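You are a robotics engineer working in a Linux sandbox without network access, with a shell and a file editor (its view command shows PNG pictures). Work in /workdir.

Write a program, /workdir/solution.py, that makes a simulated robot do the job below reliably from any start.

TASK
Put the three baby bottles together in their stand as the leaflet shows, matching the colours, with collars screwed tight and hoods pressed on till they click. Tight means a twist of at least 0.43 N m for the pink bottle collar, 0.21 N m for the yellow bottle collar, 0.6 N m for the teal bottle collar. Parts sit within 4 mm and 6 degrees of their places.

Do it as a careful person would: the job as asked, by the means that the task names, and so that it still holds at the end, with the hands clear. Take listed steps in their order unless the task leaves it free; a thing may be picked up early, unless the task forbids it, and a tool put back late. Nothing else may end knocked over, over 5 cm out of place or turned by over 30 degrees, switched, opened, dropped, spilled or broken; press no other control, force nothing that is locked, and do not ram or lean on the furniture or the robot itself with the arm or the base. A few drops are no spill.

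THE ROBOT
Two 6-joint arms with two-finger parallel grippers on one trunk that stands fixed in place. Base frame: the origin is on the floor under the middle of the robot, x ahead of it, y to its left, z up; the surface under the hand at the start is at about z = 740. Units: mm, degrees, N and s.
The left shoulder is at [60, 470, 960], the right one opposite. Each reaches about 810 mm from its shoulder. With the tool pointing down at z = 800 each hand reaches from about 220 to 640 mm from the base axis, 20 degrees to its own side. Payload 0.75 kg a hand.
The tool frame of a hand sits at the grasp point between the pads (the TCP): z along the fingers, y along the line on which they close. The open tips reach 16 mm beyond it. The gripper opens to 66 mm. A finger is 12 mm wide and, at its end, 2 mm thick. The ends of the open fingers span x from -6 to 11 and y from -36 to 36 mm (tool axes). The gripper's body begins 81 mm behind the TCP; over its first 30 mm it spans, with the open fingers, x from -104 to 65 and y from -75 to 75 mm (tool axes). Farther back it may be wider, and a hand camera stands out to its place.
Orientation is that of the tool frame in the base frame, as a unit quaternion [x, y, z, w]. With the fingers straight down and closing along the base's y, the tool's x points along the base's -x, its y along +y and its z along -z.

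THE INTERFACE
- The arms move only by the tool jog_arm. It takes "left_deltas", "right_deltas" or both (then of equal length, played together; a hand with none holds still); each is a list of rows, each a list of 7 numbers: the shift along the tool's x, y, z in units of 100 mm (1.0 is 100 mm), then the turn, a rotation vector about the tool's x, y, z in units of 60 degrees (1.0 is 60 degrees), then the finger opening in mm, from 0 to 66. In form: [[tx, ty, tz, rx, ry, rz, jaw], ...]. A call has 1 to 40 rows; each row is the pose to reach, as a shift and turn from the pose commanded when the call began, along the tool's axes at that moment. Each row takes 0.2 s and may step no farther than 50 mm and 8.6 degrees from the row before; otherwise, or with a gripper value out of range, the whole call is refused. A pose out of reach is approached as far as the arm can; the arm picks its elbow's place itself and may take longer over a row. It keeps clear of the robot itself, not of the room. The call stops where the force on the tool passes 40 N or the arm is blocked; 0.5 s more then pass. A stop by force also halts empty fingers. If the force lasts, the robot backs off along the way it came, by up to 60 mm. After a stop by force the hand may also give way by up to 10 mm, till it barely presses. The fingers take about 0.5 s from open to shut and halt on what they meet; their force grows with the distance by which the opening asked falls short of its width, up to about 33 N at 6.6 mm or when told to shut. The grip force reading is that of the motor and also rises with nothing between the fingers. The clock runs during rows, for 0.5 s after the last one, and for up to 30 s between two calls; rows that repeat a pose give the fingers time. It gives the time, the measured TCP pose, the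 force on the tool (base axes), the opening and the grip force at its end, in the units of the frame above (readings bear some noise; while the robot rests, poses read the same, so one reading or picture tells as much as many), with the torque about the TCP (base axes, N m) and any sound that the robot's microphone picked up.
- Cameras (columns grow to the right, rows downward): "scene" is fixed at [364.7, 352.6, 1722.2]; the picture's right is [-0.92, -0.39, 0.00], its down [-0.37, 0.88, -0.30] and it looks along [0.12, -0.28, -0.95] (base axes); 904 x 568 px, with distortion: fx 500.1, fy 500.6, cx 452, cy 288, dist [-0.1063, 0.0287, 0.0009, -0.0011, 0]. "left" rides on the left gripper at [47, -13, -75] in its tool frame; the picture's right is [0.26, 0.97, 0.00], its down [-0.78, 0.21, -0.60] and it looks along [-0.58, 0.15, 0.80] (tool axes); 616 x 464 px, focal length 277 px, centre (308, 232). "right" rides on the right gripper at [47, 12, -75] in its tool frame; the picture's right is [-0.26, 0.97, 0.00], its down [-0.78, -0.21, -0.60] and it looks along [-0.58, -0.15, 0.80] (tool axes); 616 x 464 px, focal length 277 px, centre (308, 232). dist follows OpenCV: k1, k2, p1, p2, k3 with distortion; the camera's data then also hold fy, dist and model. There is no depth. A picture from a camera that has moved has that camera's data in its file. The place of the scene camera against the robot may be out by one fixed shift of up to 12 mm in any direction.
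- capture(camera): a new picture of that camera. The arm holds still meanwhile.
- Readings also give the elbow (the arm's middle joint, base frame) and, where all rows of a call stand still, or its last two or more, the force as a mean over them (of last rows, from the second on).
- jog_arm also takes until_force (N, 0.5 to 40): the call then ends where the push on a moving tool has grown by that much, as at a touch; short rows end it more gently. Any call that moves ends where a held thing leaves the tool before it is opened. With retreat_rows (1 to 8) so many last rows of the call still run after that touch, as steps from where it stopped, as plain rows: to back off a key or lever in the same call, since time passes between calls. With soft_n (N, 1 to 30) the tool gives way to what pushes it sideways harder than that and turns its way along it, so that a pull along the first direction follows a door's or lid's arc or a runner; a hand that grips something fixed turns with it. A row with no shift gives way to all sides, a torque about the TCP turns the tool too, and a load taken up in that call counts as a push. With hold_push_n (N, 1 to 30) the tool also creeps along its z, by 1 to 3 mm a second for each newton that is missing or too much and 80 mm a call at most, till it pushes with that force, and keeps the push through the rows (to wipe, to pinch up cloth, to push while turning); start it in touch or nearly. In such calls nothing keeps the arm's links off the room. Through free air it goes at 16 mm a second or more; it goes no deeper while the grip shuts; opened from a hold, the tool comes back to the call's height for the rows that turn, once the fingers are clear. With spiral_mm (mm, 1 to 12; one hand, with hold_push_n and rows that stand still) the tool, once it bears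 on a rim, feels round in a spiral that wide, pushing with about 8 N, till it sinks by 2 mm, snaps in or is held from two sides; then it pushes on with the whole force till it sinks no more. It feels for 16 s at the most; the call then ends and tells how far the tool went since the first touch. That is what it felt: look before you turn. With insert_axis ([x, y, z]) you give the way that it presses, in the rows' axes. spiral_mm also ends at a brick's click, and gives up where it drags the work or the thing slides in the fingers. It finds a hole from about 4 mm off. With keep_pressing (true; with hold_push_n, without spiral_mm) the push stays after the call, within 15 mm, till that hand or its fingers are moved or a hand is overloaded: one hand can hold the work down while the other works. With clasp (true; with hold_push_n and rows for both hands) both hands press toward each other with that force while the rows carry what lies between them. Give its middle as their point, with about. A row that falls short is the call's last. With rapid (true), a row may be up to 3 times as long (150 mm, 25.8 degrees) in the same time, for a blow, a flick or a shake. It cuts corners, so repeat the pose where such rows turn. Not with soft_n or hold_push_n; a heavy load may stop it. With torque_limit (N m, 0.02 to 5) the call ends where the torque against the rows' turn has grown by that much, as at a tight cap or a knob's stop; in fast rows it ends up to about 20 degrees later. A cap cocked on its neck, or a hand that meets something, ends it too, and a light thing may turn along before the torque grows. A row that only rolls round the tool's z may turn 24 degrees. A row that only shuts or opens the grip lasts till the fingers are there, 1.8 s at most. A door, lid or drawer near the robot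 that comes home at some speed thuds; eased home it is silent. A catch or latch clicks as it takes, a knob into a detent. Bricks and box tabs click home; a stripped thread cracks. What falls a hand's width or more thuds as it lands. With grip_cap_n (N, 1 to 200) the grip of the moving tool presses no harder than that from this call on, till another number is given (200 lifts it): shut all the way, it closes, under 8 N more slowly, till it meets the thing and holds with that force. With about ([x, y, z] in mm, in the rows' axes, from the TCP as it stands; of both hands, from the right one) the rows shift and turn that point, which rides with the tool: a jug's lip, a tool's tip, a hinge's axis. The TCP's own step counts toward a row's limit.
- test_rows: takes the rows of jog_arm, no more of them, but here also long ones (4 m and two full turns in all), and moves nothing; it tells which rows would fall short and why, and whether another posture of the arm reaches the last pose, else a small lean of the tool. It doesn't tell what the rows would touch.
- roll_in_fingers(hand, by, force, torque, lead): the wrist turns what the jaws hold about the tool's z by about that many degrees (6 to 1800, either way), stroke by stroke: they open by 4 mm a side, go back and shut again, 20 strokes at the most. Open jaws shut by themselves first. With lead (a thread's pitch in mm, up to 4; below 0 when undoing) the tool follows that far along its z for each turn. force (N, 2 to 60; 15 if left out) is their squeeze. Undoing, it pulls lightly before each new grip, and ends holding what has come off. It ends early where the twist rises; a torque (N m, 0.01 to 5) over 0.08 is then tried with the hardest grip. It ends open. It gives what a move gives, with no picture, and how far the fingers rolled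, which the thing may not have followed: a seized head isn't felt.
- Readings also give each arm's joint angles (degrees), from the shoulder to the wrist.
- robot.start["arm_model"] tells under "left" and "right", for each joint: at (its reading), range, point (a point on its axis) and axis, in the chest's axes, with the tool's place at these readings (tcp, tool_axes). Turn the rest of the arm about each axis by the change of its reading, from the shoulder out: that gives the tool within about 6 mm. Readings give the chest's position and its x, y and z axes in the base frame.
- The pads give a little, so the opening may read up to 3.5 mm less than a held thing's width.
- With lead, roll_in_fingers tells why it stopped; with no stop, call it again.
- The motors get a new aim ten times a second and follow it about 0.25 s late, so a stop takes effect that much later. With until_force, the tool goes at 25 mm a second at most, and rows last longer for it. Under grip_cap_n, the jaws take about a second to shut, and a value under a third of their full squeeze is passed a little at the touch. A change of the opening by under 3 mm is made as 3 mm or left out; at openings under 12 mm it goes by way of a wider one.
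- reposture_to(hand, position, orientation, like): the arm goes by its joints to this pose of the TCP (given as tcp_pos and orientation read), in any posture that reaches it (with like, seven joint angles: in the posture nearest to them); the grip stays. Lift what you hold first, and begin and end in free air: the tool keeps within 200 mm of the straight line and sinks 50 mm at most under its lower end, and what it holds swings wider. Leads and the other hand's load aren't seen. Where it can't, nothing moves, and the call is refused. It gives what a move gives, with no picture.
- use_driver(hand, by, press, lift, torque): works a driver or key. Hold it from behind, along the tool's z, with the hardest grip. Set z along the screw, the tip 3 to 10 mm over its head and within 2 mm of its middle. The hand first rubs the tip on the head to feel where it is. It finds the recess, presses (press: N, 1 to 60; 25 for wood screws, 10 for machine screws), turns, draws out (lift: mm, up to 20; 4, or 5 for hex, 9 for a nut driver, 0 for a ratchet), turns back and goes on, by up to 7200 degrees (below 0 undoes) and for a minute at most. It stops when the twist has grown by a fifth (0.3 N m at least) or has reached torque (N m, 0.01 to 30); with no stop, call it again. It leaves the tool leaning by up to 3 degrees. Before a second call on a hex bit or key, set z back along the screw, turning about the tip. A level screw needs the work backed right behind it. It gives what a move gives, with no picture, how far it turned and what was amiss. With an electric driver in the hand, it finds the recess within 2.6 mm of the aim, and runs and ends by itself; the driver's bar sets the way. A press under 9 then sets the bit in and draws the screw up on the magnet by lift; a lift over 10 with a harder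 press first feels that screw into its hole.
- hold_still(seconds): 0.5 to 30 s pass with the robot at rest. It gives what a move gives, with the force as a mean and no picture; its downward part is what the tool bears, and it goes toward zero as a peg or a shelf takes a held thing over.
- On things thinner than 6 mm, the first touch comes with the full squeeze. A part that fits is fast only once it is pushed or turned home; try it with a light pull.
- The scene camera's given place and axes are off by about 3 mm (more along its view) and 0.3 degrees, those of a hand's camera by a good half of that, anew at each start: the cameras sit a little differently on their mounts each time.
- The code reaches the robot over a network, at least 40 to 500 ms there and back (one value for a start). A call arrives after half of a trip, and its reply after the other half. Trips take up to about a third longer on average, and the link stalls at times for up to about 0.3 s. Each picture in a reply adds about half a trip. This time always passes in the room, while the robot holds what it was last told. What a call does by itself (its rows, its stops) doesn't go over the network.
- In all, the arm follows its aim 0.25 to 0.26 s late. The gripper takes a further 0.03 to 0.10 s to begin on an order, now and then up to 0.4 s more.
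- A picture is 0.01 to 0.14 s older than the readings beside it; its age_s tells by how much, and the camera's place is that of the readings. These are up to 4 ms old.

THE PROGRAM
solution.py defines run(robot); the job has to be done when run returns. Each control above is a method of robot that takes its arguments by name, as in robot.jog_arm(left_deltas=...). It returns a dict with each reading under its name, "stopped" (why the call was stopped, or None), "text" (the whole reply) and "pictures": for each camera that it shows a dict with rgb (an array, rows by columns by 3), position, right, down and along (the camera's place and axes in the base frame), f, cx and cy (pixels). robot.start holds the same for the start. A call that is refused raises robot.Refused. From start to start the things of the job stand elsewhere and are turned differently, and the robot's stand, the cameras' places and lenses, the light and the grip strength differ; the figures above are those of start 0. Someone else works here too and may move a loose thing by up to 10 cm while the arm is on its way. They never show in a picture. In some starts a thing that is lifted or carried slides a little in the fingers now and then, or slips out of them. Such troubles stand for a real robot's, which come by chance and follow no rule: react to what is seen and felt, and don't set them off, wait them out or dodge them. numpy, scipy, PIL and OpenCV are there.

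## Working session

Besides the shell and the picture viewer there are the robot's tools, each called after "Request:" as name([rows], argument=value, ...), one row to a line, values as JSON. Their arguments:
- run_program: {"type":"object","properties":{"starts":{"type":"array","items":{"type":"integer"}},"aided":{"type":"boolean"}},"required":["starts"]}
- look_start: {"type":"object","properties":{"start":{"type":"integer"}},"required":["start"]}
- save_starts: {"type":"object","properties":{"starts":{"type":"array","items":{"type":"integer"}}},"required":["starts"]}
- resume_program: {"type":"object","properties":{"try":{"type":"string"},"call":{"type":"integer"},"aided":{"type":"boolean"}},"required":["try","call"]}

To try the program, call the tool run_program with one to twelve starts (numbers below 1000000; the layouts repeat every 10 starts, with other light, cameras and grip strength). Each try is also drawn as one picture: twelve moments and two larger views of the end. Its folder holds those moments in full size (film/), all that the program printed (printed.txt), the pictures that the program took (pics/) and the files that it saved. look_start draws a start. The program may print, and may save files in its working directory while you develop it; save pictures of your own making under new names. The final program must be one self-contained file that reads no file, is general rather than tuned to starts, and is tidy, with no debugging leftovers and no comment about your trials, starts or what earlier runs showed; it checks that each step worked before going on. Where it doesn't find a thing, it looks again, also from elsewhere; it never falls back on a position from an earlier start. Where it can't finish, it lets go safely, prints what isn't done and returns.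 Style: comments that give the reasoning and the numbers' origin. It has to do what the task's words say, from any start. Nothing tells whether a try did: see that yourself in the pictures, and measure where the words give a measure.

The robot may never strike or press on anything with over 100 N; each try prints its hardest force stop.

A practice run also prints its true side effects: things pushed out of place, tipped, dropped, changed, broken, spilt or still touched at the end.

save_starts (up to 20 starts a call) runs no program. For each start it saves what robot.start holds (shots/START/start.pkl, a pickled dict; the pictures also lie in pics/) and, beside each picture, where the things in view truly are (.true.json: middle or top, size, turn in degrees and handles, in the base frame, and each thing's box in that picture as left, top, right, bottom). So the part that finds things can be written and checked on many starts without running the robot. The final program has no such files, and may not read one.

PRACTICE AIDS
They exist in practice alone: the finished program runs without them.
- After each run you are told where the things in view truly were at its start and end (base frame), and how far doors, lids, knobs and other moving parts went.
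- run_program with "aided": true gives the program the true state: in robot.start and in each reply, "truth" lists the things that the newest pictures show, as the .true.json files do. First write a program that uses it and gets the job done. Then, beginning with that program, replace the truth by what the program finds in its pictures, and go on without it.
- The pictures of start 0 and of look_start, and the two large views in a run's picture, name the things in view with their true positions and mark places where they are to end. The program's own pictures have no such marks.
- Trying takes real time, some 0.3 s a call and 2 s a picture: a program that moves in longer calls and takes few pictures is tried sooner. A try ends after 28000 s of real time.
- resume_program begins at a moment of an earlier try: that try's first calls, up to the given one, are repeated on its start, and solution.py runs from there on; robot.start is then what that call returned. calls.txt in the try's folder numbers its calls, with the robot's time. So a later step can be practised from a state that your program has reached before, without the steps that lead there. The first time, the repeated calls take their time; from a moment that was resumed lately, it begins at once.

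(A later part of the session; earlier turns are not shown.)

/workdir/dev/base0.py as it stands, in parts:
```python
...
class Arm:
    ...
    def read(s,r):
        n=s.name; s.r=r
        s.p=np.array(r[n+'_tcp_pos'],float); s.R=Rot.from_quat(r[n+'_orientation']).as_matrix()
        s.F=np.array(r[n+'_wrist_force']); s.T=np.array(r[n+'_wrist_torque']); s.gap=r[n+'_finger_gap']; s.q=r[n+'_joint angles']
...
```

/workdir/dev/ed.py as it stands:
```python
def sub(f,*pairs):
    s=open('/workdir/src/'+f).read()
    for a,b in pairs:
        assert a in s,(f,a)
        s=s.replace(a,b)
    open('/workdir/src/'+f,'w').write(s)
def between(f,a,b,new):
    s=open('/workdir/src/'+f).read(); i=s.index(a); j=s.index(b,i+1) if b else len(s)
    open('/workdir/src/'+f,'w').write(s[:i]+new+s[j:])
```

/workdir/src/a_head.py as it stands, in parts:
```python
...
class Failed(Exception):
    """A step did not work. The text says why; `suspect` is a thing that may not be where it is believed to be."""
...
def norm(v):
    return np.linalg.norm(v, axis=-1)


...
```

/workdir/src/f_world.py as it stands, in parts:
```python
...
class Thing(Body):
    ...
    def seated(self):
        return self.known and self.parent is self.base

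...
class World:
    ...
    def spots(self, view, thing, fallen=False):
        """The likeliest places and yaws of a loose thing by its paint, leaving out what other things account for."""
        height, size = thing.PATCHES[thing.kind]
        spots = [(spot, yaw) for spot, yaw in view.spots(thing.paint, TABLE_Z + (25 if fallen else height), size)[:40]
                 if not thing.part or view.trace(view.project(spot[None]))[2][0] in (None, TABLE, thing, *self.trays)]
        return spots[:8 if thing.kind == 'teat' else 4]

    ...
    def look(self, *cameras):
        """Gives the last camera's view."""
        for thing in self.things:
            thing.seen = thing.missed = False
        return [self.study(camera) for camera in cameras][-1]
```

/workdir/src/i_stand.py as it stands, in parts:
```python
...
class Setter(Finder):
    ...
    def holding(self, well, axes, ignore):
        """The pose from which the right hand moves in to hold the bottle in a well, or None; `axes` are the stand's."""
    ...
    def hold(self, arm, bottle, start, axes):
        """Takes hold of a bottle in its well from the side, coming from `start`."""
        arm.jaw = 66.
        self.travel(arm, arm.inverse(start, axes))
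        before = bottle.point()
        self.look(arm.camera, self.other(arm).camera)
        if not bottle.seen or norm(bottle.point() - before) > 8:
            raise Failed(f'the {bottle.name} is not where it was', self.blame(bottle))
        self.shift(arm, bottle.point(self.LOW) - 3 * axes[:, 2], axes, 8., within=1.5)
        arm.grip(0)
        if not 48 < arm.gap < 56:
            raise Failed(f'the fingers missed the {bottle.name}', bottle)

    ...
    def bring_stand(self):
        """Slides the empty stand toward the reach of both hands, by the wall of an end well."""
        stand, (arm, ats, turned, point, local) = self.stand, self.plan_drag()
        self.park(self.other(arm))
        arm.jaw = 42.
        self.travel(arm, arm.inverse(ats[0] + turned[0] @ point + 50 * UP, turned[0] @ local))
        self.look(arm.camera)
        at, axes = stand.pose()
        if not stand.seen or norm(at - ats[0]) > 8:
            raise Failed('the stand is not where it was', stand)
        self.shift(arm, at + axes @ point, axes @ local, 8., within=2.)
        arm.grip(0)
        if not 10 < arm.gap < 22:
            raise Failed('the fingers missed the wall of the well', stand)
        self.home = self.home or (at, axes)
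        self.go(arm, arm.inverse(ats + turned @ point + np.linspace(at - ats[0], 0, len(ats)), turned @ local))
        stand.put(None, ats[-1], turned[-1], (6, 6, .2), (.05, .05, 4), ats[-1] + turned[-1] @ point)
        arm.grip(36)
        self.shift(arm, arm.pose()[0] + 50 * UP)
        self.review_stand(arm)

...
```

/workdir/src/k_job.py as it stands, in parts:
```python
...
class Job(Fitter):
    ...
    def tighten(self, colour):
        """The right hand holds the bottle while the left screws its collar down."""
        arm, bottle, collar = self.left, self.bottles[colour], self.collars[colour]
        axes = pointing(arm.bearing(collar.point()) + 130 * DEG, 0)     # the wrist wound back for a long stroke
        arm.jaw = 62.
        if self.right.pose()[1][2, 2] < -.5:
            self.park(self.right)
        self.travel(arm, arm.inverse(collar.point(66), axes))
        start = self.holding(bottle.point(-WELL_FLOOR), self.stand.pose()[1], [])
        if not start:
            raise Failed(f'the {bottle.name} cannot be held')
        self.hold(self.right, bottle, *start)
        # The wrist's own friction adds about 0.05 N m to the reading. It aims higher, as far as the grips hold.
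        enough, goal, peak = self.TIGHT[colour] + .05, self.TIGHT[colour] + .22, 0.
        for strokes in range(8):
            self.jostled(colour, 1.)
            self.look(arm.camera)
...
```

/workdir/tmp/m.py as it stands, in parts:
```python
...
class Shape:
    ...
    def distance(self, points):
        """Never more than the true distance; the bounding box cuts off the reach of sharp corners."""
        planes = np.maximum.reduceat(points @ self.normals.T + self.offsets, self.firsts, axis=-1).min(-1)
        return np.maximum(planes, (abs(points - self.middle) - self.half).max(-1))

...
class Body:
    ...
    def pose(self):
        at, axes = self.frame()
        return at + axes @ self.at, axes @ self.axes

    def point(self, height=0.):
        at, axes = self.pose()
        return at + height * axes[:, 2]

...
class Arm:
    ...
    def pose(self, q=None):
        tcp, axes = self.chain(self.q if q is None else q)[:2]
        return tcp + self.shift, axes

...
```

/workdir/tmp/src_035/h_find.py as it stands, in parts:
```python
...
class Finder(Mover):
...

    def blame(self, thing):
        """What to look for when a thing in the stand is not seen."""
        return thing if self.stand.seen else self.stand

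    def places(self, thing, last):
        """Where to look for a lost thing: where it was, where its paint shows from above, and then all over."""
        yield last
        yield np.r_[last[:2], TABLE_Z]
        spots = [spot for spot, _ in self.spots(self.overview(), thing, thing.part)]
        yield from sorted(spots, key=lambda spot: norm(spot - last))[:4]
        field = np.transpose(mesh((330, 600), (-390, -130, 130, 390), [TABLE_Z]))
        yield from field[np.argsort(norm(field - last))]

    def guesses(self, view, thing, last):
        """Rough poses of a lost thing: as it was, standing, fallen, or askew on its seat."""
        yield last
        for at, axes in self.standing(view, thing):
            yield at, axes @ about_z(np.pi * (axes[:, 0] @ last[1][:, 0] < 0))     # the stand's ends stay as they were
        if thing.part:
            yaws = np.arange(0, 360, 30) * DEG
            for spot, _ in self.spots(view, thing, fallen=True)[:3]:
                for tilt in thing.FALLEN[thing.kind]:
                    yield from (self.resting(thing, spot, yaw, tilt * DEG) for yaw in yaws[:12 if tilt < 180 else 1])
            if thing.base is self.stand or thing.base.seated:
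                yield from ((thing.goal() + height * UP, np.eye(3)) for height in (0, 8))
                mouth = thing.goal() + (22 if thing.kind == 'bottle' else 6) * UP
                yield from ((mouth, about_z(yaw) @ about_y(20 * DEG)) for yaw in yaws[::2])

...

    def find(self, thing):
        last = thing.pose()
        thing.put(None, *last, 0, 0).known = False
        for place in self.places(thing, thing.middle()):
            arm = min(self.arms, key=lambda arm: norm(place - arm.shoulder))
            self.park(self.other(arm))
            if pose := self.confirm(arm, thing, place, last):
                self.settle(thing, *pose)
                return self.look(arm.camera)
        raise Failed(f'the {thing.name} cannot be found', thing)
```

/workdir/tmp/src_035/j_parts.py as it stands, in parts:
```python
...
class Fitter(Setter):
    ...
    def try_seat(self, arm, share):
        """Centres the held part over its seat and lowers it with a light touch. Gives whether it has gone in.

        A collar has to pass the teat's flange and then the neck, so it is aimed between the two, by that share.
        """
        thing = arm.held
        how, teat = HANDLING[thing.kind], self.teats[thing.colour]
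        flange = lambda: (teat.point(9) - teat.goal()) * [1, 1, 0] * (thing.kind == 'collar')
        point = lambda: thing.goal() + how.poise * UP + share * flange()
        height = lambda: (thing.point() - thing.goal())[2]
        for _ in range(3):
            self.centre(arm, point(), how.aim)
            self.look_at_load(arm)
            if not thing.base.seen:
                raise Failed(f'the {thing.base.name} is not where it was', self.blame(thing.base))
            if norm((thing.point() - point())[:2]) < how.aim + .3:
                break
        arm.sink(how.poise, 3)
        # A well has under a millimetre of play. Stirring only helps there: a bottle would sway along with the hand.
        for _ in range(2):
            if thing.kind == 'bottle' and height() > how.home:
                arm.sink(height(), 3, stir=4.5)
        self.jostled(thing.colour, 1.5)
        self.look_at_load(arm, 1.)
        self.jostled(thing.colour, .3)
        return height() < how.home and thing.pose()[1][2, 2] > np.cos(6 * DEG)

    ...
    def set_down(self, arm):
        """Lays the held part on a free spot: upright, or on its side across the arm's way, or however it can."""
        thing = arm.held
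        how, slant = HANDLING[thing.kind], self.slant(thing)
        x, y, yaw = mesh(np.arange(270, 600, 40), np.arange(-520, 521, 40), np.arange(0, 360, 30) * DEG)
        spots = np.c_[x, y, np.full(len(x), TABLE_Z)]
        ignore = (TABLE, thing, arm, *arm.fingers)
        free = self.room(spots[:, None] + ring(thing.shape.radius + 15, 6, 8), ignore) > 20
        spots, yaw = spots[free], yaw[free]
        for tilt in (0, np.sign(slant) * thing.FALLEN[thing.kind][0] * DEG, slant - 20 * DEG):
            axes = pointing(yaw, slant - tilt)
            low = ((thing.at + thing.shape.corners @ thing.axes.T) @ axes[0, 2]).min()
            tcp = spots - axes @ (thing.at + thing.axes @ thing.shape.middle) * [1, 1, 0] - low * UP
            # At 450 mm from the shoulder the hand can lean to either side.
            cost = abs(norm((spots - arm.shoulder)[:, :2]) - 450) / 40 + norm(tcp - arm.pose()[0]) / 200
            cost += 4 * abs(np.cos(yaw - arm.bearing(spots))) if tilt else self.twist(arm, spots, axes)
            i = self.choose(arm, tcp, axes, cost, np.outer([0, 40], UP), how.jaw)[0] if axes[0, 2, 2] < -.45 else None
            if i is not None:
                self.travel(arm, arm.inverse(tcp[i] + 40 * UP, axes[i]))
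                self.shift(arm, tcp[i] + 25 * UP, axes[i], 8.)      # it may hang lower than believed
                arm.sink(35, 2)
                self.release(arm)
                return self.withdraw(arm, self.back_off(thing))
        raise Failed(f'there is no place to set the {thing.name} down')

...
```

Request:
run_program(starts=[19,23,100,101,102,103,104,105,106,107,108,109], aided=true)

```text
start 19: the program ran to its end; ended at 46 s after 17 calls; force stops 0; side effects: none; picture: runs/036_start19/film.png
truly, at the start (base frame, mm): wooden bottle stand middle [496.0, 23.0, 758.0], turned -128.0 degrees; pink baby bottle middle [592.0, 313.0, 804.0], turned -107.0 degrees; bottle teat middle [486.0, 258.0, 766.0], turned -107.0 degrees; yellow baby bottle middle [673.0, 288.0, 804.0], turned -82.0 degrees; bottle teat middle [567.0, 233.0, 766.0], turned -107.0 degrees; teal baby bottle middle [510.0, 338.0, 804.0], turned -57.0 degrees; bottle teat middle [648.0, 208.0, 766.0], turned -107.0 degrees; pink bottle collar middle [610.0, -231.0, 755.0], turned -90.0 degrees; pink bottle hood middle [441.0, -312.0, 766.0], turned -90.0 degrees; yellow bottle collar middle [440.0, -232.0, 755.0], turned -90.0 degrees; yellow bottle hood middle [526.0, -311.0, 766.0], turned -90.0 degrees; teal bottle collar middle [525.0, -231.0, 755.0], turned -90.0 degrees; teal bottle hood middle [611.0, -311.0, 766.0], turned -90.0 degrees; drying tray middle [525.0, -271.0, 747.0], turned -90.0 degrees
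truly, at the end (base frame, mm): wooden bottle stand middle [496.0, 23.0, 758.0], turned -128.0 degrees; pink baby bottle middle [592.0, 313.0, 804.0], turned -107.0 degrees; bottle teat middle [486.0, 258.0, 766.0], turned -107.0 degrees; yellow baby bottle middle [673.0, 288.0, 804.0], turned -82.0 degrees; bottle teat middle [567.0, 233.0, 766.0], turned -107.0 degrees; teal baby bottle middle [510.0, 338.0, 804.0], turned -57.0 degrees; bottle teat middle [648.0, 208.0, 766.0], turned -107.0 degrees; pink bottle collar middle [610.0, -231.0, 755.0], turned -90.0 degrees; pink bottle hood middle [441.0, -312.0, 766.0], turned -90.0 degrees; yellow bottle collar middle [440.0, -232.0, 755.0], turned -90.0 degrees; yellow bottle hood middle [526.0, -311.0, 766.0], turned -90.0 degrees; teal bottle collar middle [525.0, -231.0, 755.0], turned -90.0 degrees; teal bottle hood middle [611.0, -311.0, 766.0], turned -90.0 degrees; drying tray middle [525.0, -271.0, 747.0], turned -90.0 degrees
known 15 worst tr 1.6 z 0.8 labels 4.1 [90, 21, -47] sight 2 drag 44

start 23: the program ran to its end; ended at 76 s after 32 calls; force stops 0; side effects: none; picture: runs/036_start23/film.png
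truly, at the start (base frame, mm): wooden bottle stand middle [544.0, 85.0, 758.0], turned -82.0 degrees; pink baby bottle middle [450.0, 420.0, 804.0], turned -77.0 degrees; bottle teat middle [386.0, 319.0, 766.0], turned -77.0 degrees; yellow baby bottle middle [533.0, 439.0, 804.0], turned -52.0 degrees; bottle teat middle [469.0, 338.0, 766.0], turned -77.0 degrees; teal baby bottle middle [367.0, 401.0, 804.0], turned -27.0 degrees; bottle teat middle [552.0, 357.0, 766.0], turned -77.0 degrees; pink bottle collar middle [625.0, -167.0, 755.0], turned -80.0 degrees; pink bottle hood middle [471.0, -274.0, 766.0], turned -80.0 degrees; yellow bottle collar middle [457.0, -195.0, 755.0], turned -80.0 degrees; yellow bottle hood middle [555.0, -260.0, 766.0], turned -80.0 degrees; teal bottle collar middle [541.0, -181.0, 755.0], turned -80.0 degrees; teal bottle hood middle [638.0, -246.0, 766.0], turned -80.0 degrees; drying tray middle [459.0, 381.0, 747.0], turned -77.0 degrees; drying tray middle [548.0, -221.0, 747.0], turned -80.0 degrees
truly, at the end (base frame, mm): wooden bottle stand middle [544.0, 85.0, 758.0], turned -82.0 degrees; pink baby bottle middle [450.0, 420.0, 804.0], turned -77.0 degrees; bottle teat middle [386.0, 319.0, 766.0], turned -77.0 degrees; yellow baby bottle middle [533.0, 439.0, 804.0], turned -52.0 degrees; bottle teat middle [469.0, 338.0, 766.0], turned -77.0 degrees; teal baby bottle middle [367.0, 401.0, 804.0], turned -27.0 degrees; bottle teat middle [552.0, 357.0, 766.0], turned -77.0 degrees; pink bottle collar middle [625.0, -167.0, 755.0], turned -80.0 degrees; pink bottle hood middle [471.0, -274.0, 766.0], turned -80.0 degrees; yellow bottle collar middle [457.0, -195.0, 755.0], turned -80.0 degrees; yellow bottle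 hood middle [555.0, -260.0, 766.0], turned -80.0 degrees; teal bottle collar middle [541.0, -181.0, 755.0], turned -80.0 degrees; teal bottle hood middle [638.0, -246.0, 766.0], turned -80.0 degrees; drying tray middle [459.0, 381.0, 747.0], turned -77.0 degrees
known 15 worst ph 1.5 z 0.8 labels 11.4 [173, 86, 0] sight 4 drag 46

start 100: the program ran to its end; ended at 45 s after 17 calls; force stops 0; side effects: none; picture: runs/036_start100/film.png
truly, at the start (base frame, mm): wooden bottle stand middle [478.0, 73.0, 758.0], turned -101.0 degrees; pink baby bottle middle [553.0, 382.0, 804.0], turned -97.0 degrees; bottle teat middle [458.0, 309.0, 766.0], turned -97.0 degrees; yellow baby bottle middle [637.0, 372.0, 804.0], turned -72.0 degrees; bottle teat middle [543.0, 299.0, 766.0], turned -97.0 degrees; teal baby bottle middle [468.0, 392.0, 804.0], turned -47.0 degrees; bottle teat middle [627.0, 289.0, 766.0], turned -97.0 degrees; pink bottle collar middle [605.0, -228.0, 755.0], turned -110.0 degrees; pink bottle hood middle [418.0, -244.0, 766.0], turned -110.0 degrees; yellow bottle collar middle [445.0, -169.0, 755.0], turned -110.0 degrees; yellow bottle hood middle [497.0, -274.0, 766.0], turned -110.0 degrees; teal bottle collar middle [525.0, -199.0, 755.0], turned -110.0 degrees; teal bottle hood middle [577.0, -303.0, 766.0], turned -110.0 degrees; drying tray middle [548.0, 342.0, 747.0], turned -97.0 degrees; drying tray middle [511.0, -236.0, 747.0], turned -110.0 degrees
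truly, at the end (base frame, mm): wooden bottle stand middle [478.0, 73.0, 758.0], turned -101.0 degrees; pink baby bottle middle [553.0, 382.0, 804.0], turned -97.0 degrees; bottle teat middle [458.0, 309.0, 766.0], turned -97.0 degrees; yellow baby bottle middle [637.0, 372.0, 804.0], turned -72.0 degrees; bottle teat middle [543.0, 299.0, 766.0], turned -97.0 degrees; teal baby bottle middle [468.0, 392.0, 804.0], turned -47.0 degrees; bottle teat middle [627.0, 289.0, 766.0], turned -97.0 degrees; pink bottle collar middle [605.0, -228.0, 755.0], turned -110.0 degrees; pink bottle hood middle [418.0, -244.0, 766.0], turned -110.0 degrees; yellow bottle collar middle [445.0, -169.0, 755.0], turned -110.0 degrees; yellow bottle hood middle [497.0, -274.0, 766.0], turned -110.0 degrees; teal bottle collar middle [525.0, -199.0, 755.0], turned -110.0 degrees; teal bottle hood middle [577.0, -303.0, 766.0], turned -110.0 degrees; drying tray middle [548.0, 342.0, 747.0], turned -97.0 degrees; drying tray middle [511.0, -236.0, 747.0], turned -110.0 degrees
known 15 worst tr 1.5 z 0.8 labels 4.9 [156, 70, -15] sight 2 drag 46

start 101: the program ran to its end; ended at 44 s after 17 calls; force stops 0; side effects: none; picture: runs/036_start101/film.png
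truly, at the start (base frame, mm): wooden bottle stand middle [504.0, 103.0, 758.0], turned -75.0 degrees; pink baby bottle middle [676.0, 413.0, 804.0], turned -104.0 degrees; bottle teat middle [574.0, 351.0, 766.0], turned -104.0 degrees; yellow baby bottle middle [759.0, 393.0, 804.0], turned -79.0 degrees; bottle teat middle [657.0, 331.0, 766.0], turned -104.0 degrees; teal baby bottle middle [594.0, 433.0, 804.0], turned -54.0 degrees; bottle teat middle [739.0, 311.0, 766.0], turned -104.0 degrees; pink bottle collar middle [518.0, -113.0, 755.0], turned -101.0 degrees; pink bottle hood middle [337.0, -160.0, 766.0], turned -101.0 degrees; yellow bottle collar middle [351.0, -82.0, 755.0], turned -101.0 degrees; yellow bottle hood middle [420.0, -176.0, 766.0], turned -101.0 degrees; teal bottle collar middle [435.0, -97.0, 755.0], turned -101.0 degrees; teal bottle hood middle [504.0, -192.0, 766.0], turned -101.0 degrees; drying tray middle [427.0, -137.0, 747.0], turned -101.0 degrees; drying tray middle [667.0, 374.0, 747.0], turned -104.0 degrees
truly, at the end (base frame, mm): wooden bottle stand middle [504.0, 103.0, 758.0], turned -75.0 degrees; pink baby bottle middle [676.0, 413.0, 804.0], turned -104.0 degrees; bottle teat middle [574.0, 351.0, 766.0], turned -104.0 degrees; yellow baby bottle middle [759.0, 393.0, 804.0], turned -79.0 degrees; bottle teat middle [657.0, 331.0, 766.0], turned -104.0 degrees; teal baby bottle middle [594.0, 433.0, 804.0], turned -54.0 degrees; bottle teat middle [739.0, 311.0, 766.0], turned -104.0 degrees; pink bottle collar middle [518.0, -113.0, 755.0], turned -101.0 degrees; pink bottle hood middle [337.0, -160.0, 766.0], turned -101.0 degrees; yellow bottle collar middle [351.0, -82.0, 755.0], turned -101.0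 degrees; yellow bottle hood middle [420.0, -176.0, 766.0], turned -101.0 degrees; teal bottle collar middle [435.0, -97.0, 755.0], turned -101.0 degrees; teal bottle hood middle [504.0, -192.0, 766.0], turned -101.0 degrees
known 15 worst tr 1.2 z 0.8 labels 6.2 [182, 97, 12] sight 3 drag 46

start 102: the program ran to its end; ended at 53 s after 17 calls; force stops 0; side effects: none; picture: runs/036_start102/film.png
truly, at the start (base frame, mm): wooden bottle stand middle [465.0, 84.0, 758.0], turned -80.0 degrees; pink baby bottle middle [632.0, 397.0, 804.0], turned -106.0 degrees; bottle teat middle [526.0, 341.0, 766.0], turned -106.0 degrees; yellow baby bottle middle [713.0, 373.0, 804.0], turned -81.0 degrees; bottle teat middle [608.0, 316.0, 766.0], turned -106.0 degrees; teal baby bottle middle [550.0, 421.0, 804.0], turned -56.0 degrees; bottle teat middle [689.0, 292.0, 766.0], turned -106.0 degrees; pink bottle collar middle [653.0, -163.0, 755.0], turned -93.0 degrees; pink bottle hood middle [479.0, -234.0, 766.0], turned -93.0 degrees; yellow bottle collar middle [483.0, -154.0, 755.0], turned -93.0 degrees; yellow bottle hood middle [564.0, -239.0, 766.0], turned -93.0 degrees; teal bottle collar middle [568.0, -159.0, 755.0], turned -93.0 degrees; teal bottle hood middle [649.0, -243.0, 766.0], turned -93.0 degrees; drying tray middle [566.0, -199.0, 747.0], turned -93.0 degrees
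truly, at the end (base frame, mm): wooden bottle stand middle [465.0, 84.0, 758.0], turned -80.0 degrees; pink baby bottle middle [632.0, 397.0, 804.0], turned -106.0 degrees; bottle teat middle [526.0, 341.0, 766.0], turned -106.0 degrees; yellow baby bottle middle [713.0, 373.0, 804.0], turned -81.0 degrees; bottle teat middle [608.0, 316.0, 766.0], turned -106.0 degrees; teal baby bottle middle [550.0, 421.0, 804.0], turned -56.0 degrees; bottle teat middle [689.0, 292.0, 766.0], turned -106.0 degrees; pink bottle collar middle [653.0, -163.0, 755.0], turned -93.0 degrees; pink bottle hood middle [479.0, -234.0, 766.0], turned -93.0 degrees; yellow bottle collar middle [483.0, -154.0, 755.0], turned -93.0 degrees; yellow bottle hood middle [564.0, -239.0, 766.0], turned -93.0 degrees; teal bottle collar middle [568.0, -159.0, 755.0], turned -93.0 degrees; teal bottle hood middle [649.0, -243.0, 766.0], turned -93.0 degrees
known 15 worst tr 1.6 z 0.9 labels 3.1 [166, 79, -6] sight 2 drag 46

start 103: the program ran to its end; ended at 47 s after 17 calls; force stops 0; side effects: none; picture: runs/036_start103/film.png
truly, at the start (base frame, mm): wooden bottle stand middle [544.0, 85.0, 758.0], turned -82.0 degrees; pink baby bottle middle [450.0, 420.0, 804.0], turned -77.0 degrees; bottle teat middle [386.0, 319.0, 766.0], turned -77.0 degrees; yellow baby bottle middle [533.0, 439.0, 804.0], turned -52.0 degrees; bottle teat middle [469.0, 338.0, 766.0], turned -77.0 degrees; teal baby bottle middle [367.0, 401.0, 804.0], turned -27.0 degrees; bottle teat middle [552.0, 357.0, 766.0], turned -77.0 degrees; pink bottle collar middle [625.0, -167.0, 755.0], turned -80.0 degrees; pink bottle hood middle [471.0, -275.0, 766.0], turned -80.0 degrees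; yellow bottle collar middle [457.0, -196.0, 755.0], turned -80.0 degrees; yellow bottle hood middle [554.0, -260.0, 766.0], turned -80.0 degrees; teal bottle collar middle [541.0, -181.0, 755.0], turned -80.0 degrees; teal bottle hood middle [638.0, -246.0, 766.0], turned -80.0 degrees; drying tray middle [459.0, 381.0, 747.0], turned -77.0 degrees; drying tray middle [548.0, -221.0, 747.0], turned -80.0 degrees
truly, at the end (base frame, mm): wooden bottle stand middle [544.0, 85.0, 758.0], turned -82.0 degrees; pink baby bottle middle [450.0, 420.0, 804.0], turned -77.0 degrees; bottle teat middle [386.0, 319.0, 766.0], turned -77.0 degrees; yellow baby bottle middle [533.0, 439.0, 804.0], turned -52.0 degrees; bottle teat middle [469.0, 338.0, 766.0], turned -77.0 degrees; teal baby bottle middle [367.0, 401.0, 804.0], turned -27.0 degrees; bottle teat middle [552.0, 357.0, 766.0], turned -77.0 degrees; pink bottle collar middle [625.0, -167.0, 755.0], turned -80.0 degrees; pink bottle hood middle [471.0, -275.0, 766.0], turned -80.0 degrees; yellow bottle collar middle [457.0, -196.0, 755.0], turned -80.0 degrees; yellow bottle hood middle [554.0, -260.0, 766.0], turned -80.0 degrees; teal bottle collar middle [541.0, -181.0, 755.0], turned -80.0 degrees; teal bottle hood middle [638.0, -246.0, 766.0], turned -80.0 degrees; drying tray middle [459.0, 381.0, 747.0], turned -77.0 degrees
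known 15 worst tr 1.3 z 0.8 labels 3.5 [171, 84, -2] sight 2 drag 46

start 104: the program ran to its end; ended at 49 s after 17 calls; force stops 0; side effects: none; picture: runs/036_start104/film.png
truly, at the start (base frame, mm): wooden bottle stand middle [589.0, 108.0, 758.0], turned -98.0 degrees; pink baby bottle middle [541.0, 413.0, 804.0], turned -102.0 degrees; bottle teat middle [440.0, 350.0, 766.0], turned -102.0 degrees; yellow baby bottle middle [624.0, 395.0, 804.0], turned -77.0 degrees; bottle teat middle [523.0, 331.0, 766.0], turned -102.0 degrees; teal baby bottle middle [458.0, 432.0, 804.0], turned -52.0 degrees; bottle teat middle [606.0, 313.0, 766.0], turned -102.0 degrees; pink bottle collar middle [653.0, -167.0, 755.0], turned -105.0 degrees; pink bottle hood middle [468.0, -199.0, 766.0], turned -105.0 degrees; yellow bottle collar middle [489.0, -122.0, 755.0], turned -105.0 degrees; yellow bottle hood middle [550.0, -222.0, 766.0], turned -105.0 degrees; teal bottle collar middle [571.0, -144.0, 755.0], turned -105.0 degrees; teal bottle hood middle [632.0, -244.0, 766.0], turned -105.0 degrees; drying tray middle [532.0, 374.0, 747.0], turned -102.0 degrees; drying tray middle [561.0, -183.0, 747.0], turned -105.0 degrees
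truly, at the end (base frame, mm): wooden bottle stand middle [589.0, 108.0, 758.0], turned -98.0 degrees; pink baby bottle middle [541.0, 413.0, 804.0], turned -102.0 degrees; bottle teat middle [440.0, 350.0, 766.0], turned -102.0 degrees; yellow baby bottle middle [624.0, 395.0, 804.0], turned -77.0 degrees; bottle teat middle [523.0, 331.0, 766.0], turned -102.0 degrees; teal baby bottle middle [458.0, 432.0, 804.0], turned -52.0 degrees; bottle teat middle [606.0, 313.0, 766.0], turned -102.0 degrees; pink bottle collar middle [653.0, -167.0, 755.0], turned -105.0 degrees; pink bottle hood middle [468.0, -199.0, 766.0], turned -105.0 degrees; yellow bottle collar middle [489.0, -122.0, 755.0], turned -105.0 degrees; yellow bottle hood middle [550.0, -222.0, 766.0], turned -105.0 degrees; teal bottle collar middle [571.0, -144.0, 755.0], turned -105.0 degrees; teal bottle hood middle [632.0, -244.0, 766.0], turned -105.0 degrees; drying tray middle [532.0, 374.0, 747.0], turned -102.0 degrees
known 15 worst tr 2.0 z 0.8 labels 4.0 [190, 103, 16] sight 3 drag 46

start 105: the program ran to its end; ended at 45 s after 17 calls; force stops 0; side effects: none; picture: runs/036_start105/film.png
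truly, at the start (base frame, mm): wooden bottle stand middle [564.0, 130.0, 758.0], turned -93.0 degrees; pink baby bottle middle [648.0, 410.0, 804.0], turned -96.0 degrees; bottle teat middle [554.0, 336.0, 766.0], turned -96.0 degrees; yellow baby bottle middle [732.0, 401.0, 804.0], turned -71.0 degrees; bottle teat middle [639.0, 326.0, 766.0], turned -96.0 degrees; teal baby bottle middle [563.0, 419.0, 804.0], turned -46.0 degrees; bottle teat middle [723.0, 317.0, 766.0], turned -96.0 degrees; pink bottle collar middle [546.0, -126.0, 755.0], turned -100.0 degrees; pink bottle hood middle [364.0, -174.0, 766.0], turned -100.0 degrees; yellow bottle collar middle [379.0, -95.0, 755.0], turned -100.0 degrees; yellow bottle hood middle [448.0, -189.0, 766.0], turned -100.0 degrees; teal bottle collar middle [462.0, -110.0, 755.0], turned -100.0 degrees; teal bottle hood middle [532.0, -204.0, 766.0], turned -100.0 degrees; drying tray middle [455.0, -150.0, 747.0], turned -100.0 degrees; drying tray middle [643.0, 370.0, 747.0], turned -96.0 degrees
truly, at the end (base frame, mm): wooden bottle stand middle [564.0, 130.0, 758.0], turned -93.0 degrees; pink baby bottle middle [648.0, 410.0, 804.0], turned -96.0 degrees; bottle teat middle [554.0, 336.0, 766.0], turned -96.0 degrees; yellow baby bottle middle [732.0, 401.0, 804.0], turned -71.0 degrees; bottle teat middle [639.0, 326.0, 766.0], turned -96.0 degrees; teal baby bottle middle [563.0, 419.0, 804.0], turned -46.0 degrees; bottle teat middle [723.0, 317.0, 766.0], turned -96.0 degrees; pink bottle collar middle [546.0, -126.0, 755.0], turned -100.0 degrees; pink bottle hood middle [364.0, -174.0, 766.0], turned -100.0 degrees; yellow bottle collar middle [379.0, -95.0, 755.0], turned -100.0 degrees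; yellow bottle hood middle [448.0, -189.0, 766.0], turned -100.0 degrees; teal bottle collar middle [462.0, -110.0, 755.0], turned -100.0 degrees; teal bottle hood middle [532.0, -204.0, 766.0], turned -100.0 degrees
known 15 worst tr 1.3 z 0.9 labels 8.0 [219, 131, 43] sight 3 drag 46

start 106: the program ran to its end; ended at 46 s after 17 calls; force stops 0; side effects: none; picture: runs/036_start106/film.png
truly, at the start (base frame, mm): wooden bottle stand middle [485.0, 16.0, 758.0], turned -102.0 degrees; pink baby bottle middle [606.0, 304.0, 804.0], turned -101.0 degrees; bottle teat middle [507.0, 237.0, 766.0], turned -101.0 degrees; yellow baby bottle middle [689.0, 288.0, 804.0], turned -76.0 degrees; bottle teat middle [590.0, 221.0, 766.0], turned -101.0 degrees; teal baby bottle middle [522.0, 320.0, 804.0], turned -51.0 degrees; bottle teat middle [674.0, 205.0, 766.0], turned -101.0 degrees; pink bottle collar middle [604.0, -230.0, 755.0], turned -87.0 degrees; pink bottle hood middle [439.0, -320.0, 766.0], turned -87.0 degrees; yellow bottle collar middle [434.0, -240.0, 755.0], turned -87.0 degrees; yellow bottle hood middle [524.0, -315.0, 766.0], turned -87.0 degrees; teal bottle collar middle [519.0, -235.0, 755.0], turned -87.0 degrees; teal bottle hood middle [609.0, -310.0, 766.0], turned -87.0 degrees; drying tray middle [521.0, -275.0, 747.0], turned -87.0 degrees
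truly, at the end (base frame, mm): wooden bottle stand middle [485.0, 16.0, 758.0], turned -102.0 degrees; pink baby bottle middle [606.0, 304.0, 804.0], turned -101.0 degrees; bottle teat middle [507.0, 237.0, 766.0], turned -101.0 degrees; yellow baby bottle middle [689.0, 288.0, 804.0], turned -76.0 degrees; bottle teat middle [590.0, 221.0, 766.0], turned -101.0 degrees; teal baby bottle middle [522.0, 320.0, 804.0], turned -51.0 degrees; bottle teat middle [674.0, 205.0, 766.0], turned -101.0 degrees; pink bottle collar middle [604.0, -230.0, 755.0], turned -87.0 degrees; pink bottle hood middle [439.0, -320.0, 766.0], turned -87.0 degrees; yellow bottle collar middle [434.0, -240.0, 755.0], turned -87.0 degrees; yellow bottle hood middle [524.0, -315.0, 766.0], turned -87.0 degrees; teal bottle collar middle [519.0, -235.0, 755.0], turned -87.0 degrees; teal bottle hood middle [609.0, -310.0, 766.0], turned -87.0 degrees; drying tray middle [521.0, -275.0, 747.0], turned -87.0 degrees
known 15 worst tr 1.2 z 0.8 labels 4.3 [101, 15, -71] sight 3 drag 46

start 107: the program ran to its end; ended at 49 s after 17 calls; force stops 0; side effects: none; picture: runs/036_start107/film.png
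truly, at the start (base frame, mm): wooden bottle stand middle [521.0, 39.0, 758.0], turned -102.0 degrees; pink baby bottle middle [631.0, 350.0, 804.0], turned -111.0 degrees; bottle teat middle [522.0, 301.0, 766.0], turned -111.0 degrees; yellow baby bottle middle [711.0, 320.0, 804.0], turned -86.0 degrees; bottle teat middle [602.0, 271.0, 766.0], turned -111.0 degrees; teal baby bottle middle [552.0, 380.0, 804.0], turned -61.0 degrees; bottle teat middle [681.0, 241.0, 766.0], turned -111.0 degrees; pink bottle collar middle [593.0, -229.0, 755.0], turned -80.0 degrees; pink bottle hood middle [440.0, -337.0, 766.0], turned -80.0 degrees; yellow bottle collar middle [426.0, -258.0, 755.0], turned -80.0 degrees; yellow bottle hood middle [523.0, -322.0, 766.0], turned -80.0 degrees; teal bottle collar middle [510.0, -243.0, 755.0], turned -80.0 degrees; teal bottle hood middle [607.0, -307.0, 766.0], turned -80.0 degrees; drying tray middle [517.0, -283.0, 747.0], turned -80.0 degrees; drying tray middle [617.0, 312.0, 747.0], turned -111.0 degrees
truly, at the end (base frame, mm): wooden bottle stand middle [521.0, 39.0, 758.0], turned -102.0 degrees; pink baby bottle middle [631.0, 350.0, 804.0], turned -111.0 degrees; bottle teat middle [522.0, 301.0, 766.0], turned -111.0 degrees; yellow baby bottle middle [711.0, 320.0, 804.0], turned -86.0 degrees; bottle teat middle [602.0, 271.0, 766.0], turned -111.0 degrees; teal baby bottle middle [552.0, 380.0, 804.0], turned -61.0 degrees; bottle teat middle [681.0, 241.0, 766.0], turned -111.0 degrees; pink bottle collar middle [593.0, -229.0, 755.0], turned -80.0 degrees; pink bottle hood middle [440.0, -337.0, 766.0], turned -80.0 degrees; yellow bottle collar middle [426.0, -258.0, 755.0], turned -80.0 degrees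; yellow bottle hood middle [523.0, -322.0, 766.0], turned -80.0 degrees; teal bottle collar middle [510.0, -243.0, 755.0], turned -80.0 degrees; teal bottle hood middle [607.0, -307.0, 766.0], turned -80.0 degrees; drying tray middle [517.0, -283.0, 747.0], turned -80.0 degrees
known 15 worst tr 1.6 z 0.8 labels 5.1 [129, 43, -42] sight 3 drag 46

start 108: the program ran to its end; ended at 73 s after 32 calls; force stops 0; side effects: none; picture: runs/036_start108/film.png
truly, at the start (base frame, mm): wooden bottle stand middle [556.0, 125.0, 758.0], turned -107.0 degrees; pink baby bottle middle [482.0, 439.0, 804.0], turned -99.0 degrees; bottle teat middle [385.0, 370.0, 766.0], turned -99.0 degrees; yellow baby bottle middle [566.0, 426.0, 804.0], turned -74.0 degrees; bottle teat middle [469.0, 357.0, 766.0], turned -99.0 degrees; teal baby bottle middle [398.0, 453.0, 804.0], turned -49.0 degrees; bottle teat middle [552.0, 343.0, 766.0], turned -99.0 degrees; pink bottle collar middle [655.0, -164.0, 755.0], turned -102.0 degrees; pink bottle hood middle [472.0, -206.0, 766.0], turned -102.0 degrees; yellow bottle collar middle [489.0, -128.0, 755.0], turned -102.0 degrees; yellow bottle hood middle [555.0, -224.0, 766.0], turned -102.0 degrees; teal bottle collar middle [572.0, -146.0, 755.0], turned -102.0 degrees; teal bottle hood middle [638.0, -242.0, 766.0], turned -102.0 degrees; drying tray middle [476.0, 400.0, 747.0], turned -99.0 degrees
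truly, at the end (base frame, mm): wooden bottle stand middle [556.0, 125.0, 758.0], turned -107.0 degrees; pink baby bottle middle [482.0, 439.0, 804.0], turned -99.0 degrees; bottle teat middle [385.0, 370.0, 766.0], turned -99.0 degrees; yellow baby bottle middle [566.0, 426.0, 804.0], turned -74.0 degrees; bottle teat middle [469.0, 357.0, 766.0], turned -99.0 degrees; teal baby bottle middle [398.0, 453.0, 804.0], turned -49.0 degrees; bottle teat middle [552.0, 343.0, 766.0], turned -99.0 degrees; pink bottle collar middle [655.0, -164.0, 755.0], turned -102.0 degrees; pink bottle hood middle [472.0, -206.0, 766.0], turned -102.0 degrees; yellow bottle collar middle [489.0, -128.0, 755.0], turned -102.0 degrees; yellow bottle hood middle [555.0, -224.0, 766.0], turned -102.0 degrees; teal bottle collar middle [572.0, -146.0, 755.0], turned -102.0 degrees; teal bottle hood middle [638.0, -242.0, 766.0], turned -102.0 degrees; drying tray middle [476.0, 400.0, 747.0], turned -99.0 degrees
known 15 worst tr 1.1 z 0.7 labels 12.2 [202, 118, 34] sight 5 drag 46

start 109: the program ran to its end; ended at 47 s after 17 calls; force stops 0; side effects: none; picture: runs/036_start109/film.png
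truly, at the start (base frame, mm): wooden bottle stand middle [496.0, 23.0, 758.0], turned -128.0 degrees; pink baby bottle middle [592.0, 313.0, 804.0], turned -107.0 degrees; bottle teat middle [486.0, 258.0, 766.0], turned -107.0 degrees; yellow baby bottle middle [673.0, 288.0, 804.0], turned -82.0 degrees; bottle teat middle [567.0, 233.0, 766.0], turned -107.0 degrees; teal baby bottle middle [511.0, 338.0, 804.0], turned -57.0 degrees; bottle teat middle [648.0, 208.0, 766.0], turned -107.0 degrees; pink bottle collar middle [610.0, -231.0, 755.0], turned -90.0 degrees; pink bottle hood middle [441.0, -312.0, 766.0], turned -90.0 degrees; yellow bottle collar middle [440.0, -232.0, 755.0], turned -90.0 degrees; yellow bottle hood middle [526.0, -311.0, 766.0], turned -90.0 degrees; teal bottle collar middle [525.0, -231.0, 755.0], turned -90.0 degrees; teal bottle hood middle [611.0, -311.0, 766.0], turned -90.0 degrees
truly, at the end (base frame, mm): wooden bottle stand middle [496.0, 23.0, 758.0], turned -128.0 degrees; pink baby bottle middle [592.0, 313.0, 804.0], turned -107.0 degrees; bottle teat middle [486.0, 258.0, 766.0], turned -107.0 degrees; yellow baby bottle middle [673.0, 288.0, 804.0], turned -82.0 degrees; bottle teat middle [567.0, 233.0, 766.0], turned -107.0 degrees; teal baby bottle middle [511.0, 338.0, 804.0], turned -57.0 degrees; bottle teat middle [648.0, 208.0, 766.0], turned -107.0 degrees; pink bottle collar middle [610.0, -231.0, 755.0], turned -90.0 degrees; pink bottle hood middle [441.0, -312.0, 766.0], turned -90.0 degrees; yellow bottle collar middle [440.0, -232.0, 755.0], turned -90.0 degrees; yellow bottle hood middle [526.0, -311.0, 766.0], turned -90.0 degrees; teal bottle collar middle [525.0, -231.0, 755.0], turned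 -90.0 degrees; teal bottle hood middle [611.0, -311.0, 766.0], turned -90.0 degrees; drying tray middle [525.0, -271.0, 747.0], turned -90.0 degrees
known 15 worst tr 1.4 z 0.8 labels 4.5 [87, 18, -50] sight 3 drag 46
```

```bash
cd /workdir && export OMP_NUM_THREADS=1 && python3 - <<'E'
exec(open('dev/ed.py').read())
sub('f_world.py',("return self.known and self.parent is self.base","return self.known and self.base is not None and self.parent is self.base"))
between('h_find.py','    def blame(','    def places(','')
sub('h_find.py',("""    def find(self, thing):
""","""    def find(self, thing):
        if thing.seated and not self.stand.seen:    # it may have gone along with the stand
            self.find(self.stand)
"""))
sub('i_stand.py',("self.blame(bottle)","bottle"))
sub('j_parts.py',("self.blame(thing.base)","thing.base"),
("""            # At 450 mm from the shoulder the hand can lean to either side.
            cost = abs(norm((spots - arm.shoulder)[:, :2]) - 450) / 40 + norm(tcp - arm.pose()[0]) / 200
""","""            cost = awkward + norm(tcp - arm.pose()[0]) / 200
"""),
("""        spots, yaw = spots[free], yaw[free]
""","""        spots, yaw = spots[free], yaw[free]
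        # At 450 mm from the shoulder the hand can lean to either side. The stand may have been moved by 100 mm.
        awkward = abs(norm((spots - arm.shoulder)[:, :2]) - 450) / 40
        awkward += np.maximum(140 - self.stand.shape.distance((spots - self.stand.at) @ self.stand.axes), 0) / 15
"""))
sub('k_job.py',("""        start = self.holding(bottle.point(-WELL""","""        self.look(arm.camera)
        if collar.missed:
            raise Failed(f'the {collar.name} is not where it was', collar)
        start = self.holding(bottle.point(-WELL"""))
E
grep -n "blame" src/*; (python3 dev/rand.py 0 40 > tmp/r0.txt 2>&1 & python3 dev/rand.py 40 70 > tmp/r1.txt 2>&1; python3 dev/dry.py 0,1,2,3,4,5,6,7,8,9 > tmp/r2.txt; wait); cat tmp/r0.txt tmp/r1.txt | grep -c OK; cat tmp/r0.txt tmp/r1.txt | grep -v "OK.*drags [12] shunts [234] .*\[\]" | cut -c1-220; grep -v "^ *\(left\|right\)" tmp/r2.txt | tr '\n' ' '; grep -c Done tmp/r2.txt; grep -c shunt tmp/r2.txt
```

```text
38
15 FAIL [(579, 100, -109), (451, 375, -110), (539, -164, -97)] drags 1 shunts 4 12s [] Not done: stand not back in its place
4 
22 FAIL [(474, 53, -125), (597, 320, -73), (563, -261, -113)] drags 1 shunts 4 12s [] Not done: stand not back in its place
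4 
Traceback (most recent call last):
  File "/workdir/dev/rand.py", line 3, in <module>
    import dry as D, io, contextlib, copy
  File "/workdir/dev/dry.py", line 5, in <module>
    class Dry(Job):
              ^^^
NameError: name 'Job' is not defined
0 stand [345.  90. 740.] -10  0 {'rows': 1676} 11s 1 stand [345.  90. 740.] -10  1 {'rows': 1750} 12s 2 stand [345.  90. 740.] -10  2 {'rows': 1670} 9s 3 stand [345.  90. 740.] -10  3 {'rows': 1628} 10s 4 stand [345.  90. 740.] -10  4 {'rows': 1652} 9s 5 stand [345.  90. 740.] -10  5 {'rows': 1666} 10s 6 stand [345.  90. 740.] -10  6 {'rows': 1664} 10s 7 stand [345.  90. 740.] -10  7 {'rows': 1689} 10s 8 stand [345.  90. 740.] -10  8 {'rows': 1740} 11s 9 stand [345.  90. 740.] -10  9 {'rows': 1853} 12s 10
24
```

```bash
cd /workdir && export OMP_NUM_THREADS=1 && for s in 15 22; do python3 dev/rand.py $s $((s+1)) v | grep -A1 "head" | grep -v "^--" | cut -c1-150; done
```

```text
   right teal bottle [ 47.  66.  69. -59. -37.  40.] head 80 tilt 70   shunt  0.2s rows 95 [55. 20. 88.  1. 46. -2.] tilt 25
shunt [-192.3  -65.8    0. ] 84 
   left pink bottle [-35.  54.  92. -79.  66. 142.] head -120 tilt 64   shunt  0.4s rows 115 [-38.  10. 101.  -1.  44.   3.] tilt 25
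shunt [-104.   15.    0.] 38 
   right teal bottle [ 56.  66.  68.  49. -32. -35.] head 30 tilt 70   shunt  0.4s rows 101 [52. 40. 57.  1. 57. -2.] tilt 25
shunt [-100.3   -0.4    0. ] 38 
   left pink bottle [-51.  50. 113. -48. -57.  14.] head -10 tilt 70   shunt  0.5s rows 88 [-38.  15.  96.  -1.  45.   3.] tilt 25
shunt [-80.6   5.    0. ] 30   watch  0.0s rows 9 [-69.   0. 107.  46.  53. -77.] tilt 45
   right teal bottle [ 46.  68.  69. -52. -44.  33.] head 80 tilt 76   shunt  0.3s rows 93 [60. 15. 95.  1. 45. -3.] tilt 25
shunt [-148.4  -15.6    0. ] 94 
   left pink bottle [-38.  55.  96. -78.  74. 150.] head -130 tilt 70   shunt  0.4s rows 119 [-42.   6. 107.  -1.  43.   3.] tilt 25
shunt [-38.9  58.2   0. ] 43 
   right teal bottle [ 57.  60.  83.  28. -36. -17.] head 40 tilt 70   shunt  0.2s rows 94 [57. 28. 77.  1. 50. -2.] tilt 25
shunt [-74.8  26.7   0. ] 30 
   left pink bottle [-19.  63.  70. -57.  86. 137.] head -130 tilt 64   shunt  0.4s rows 105 [-46.   7. 105.  -1.  43.   3.] tilt 25
shunt [-58.9  24.5   0. ] 24   watch  0.0s rows 8 [-74. -13. 119.  43.  48. -67.] tilt 45
```

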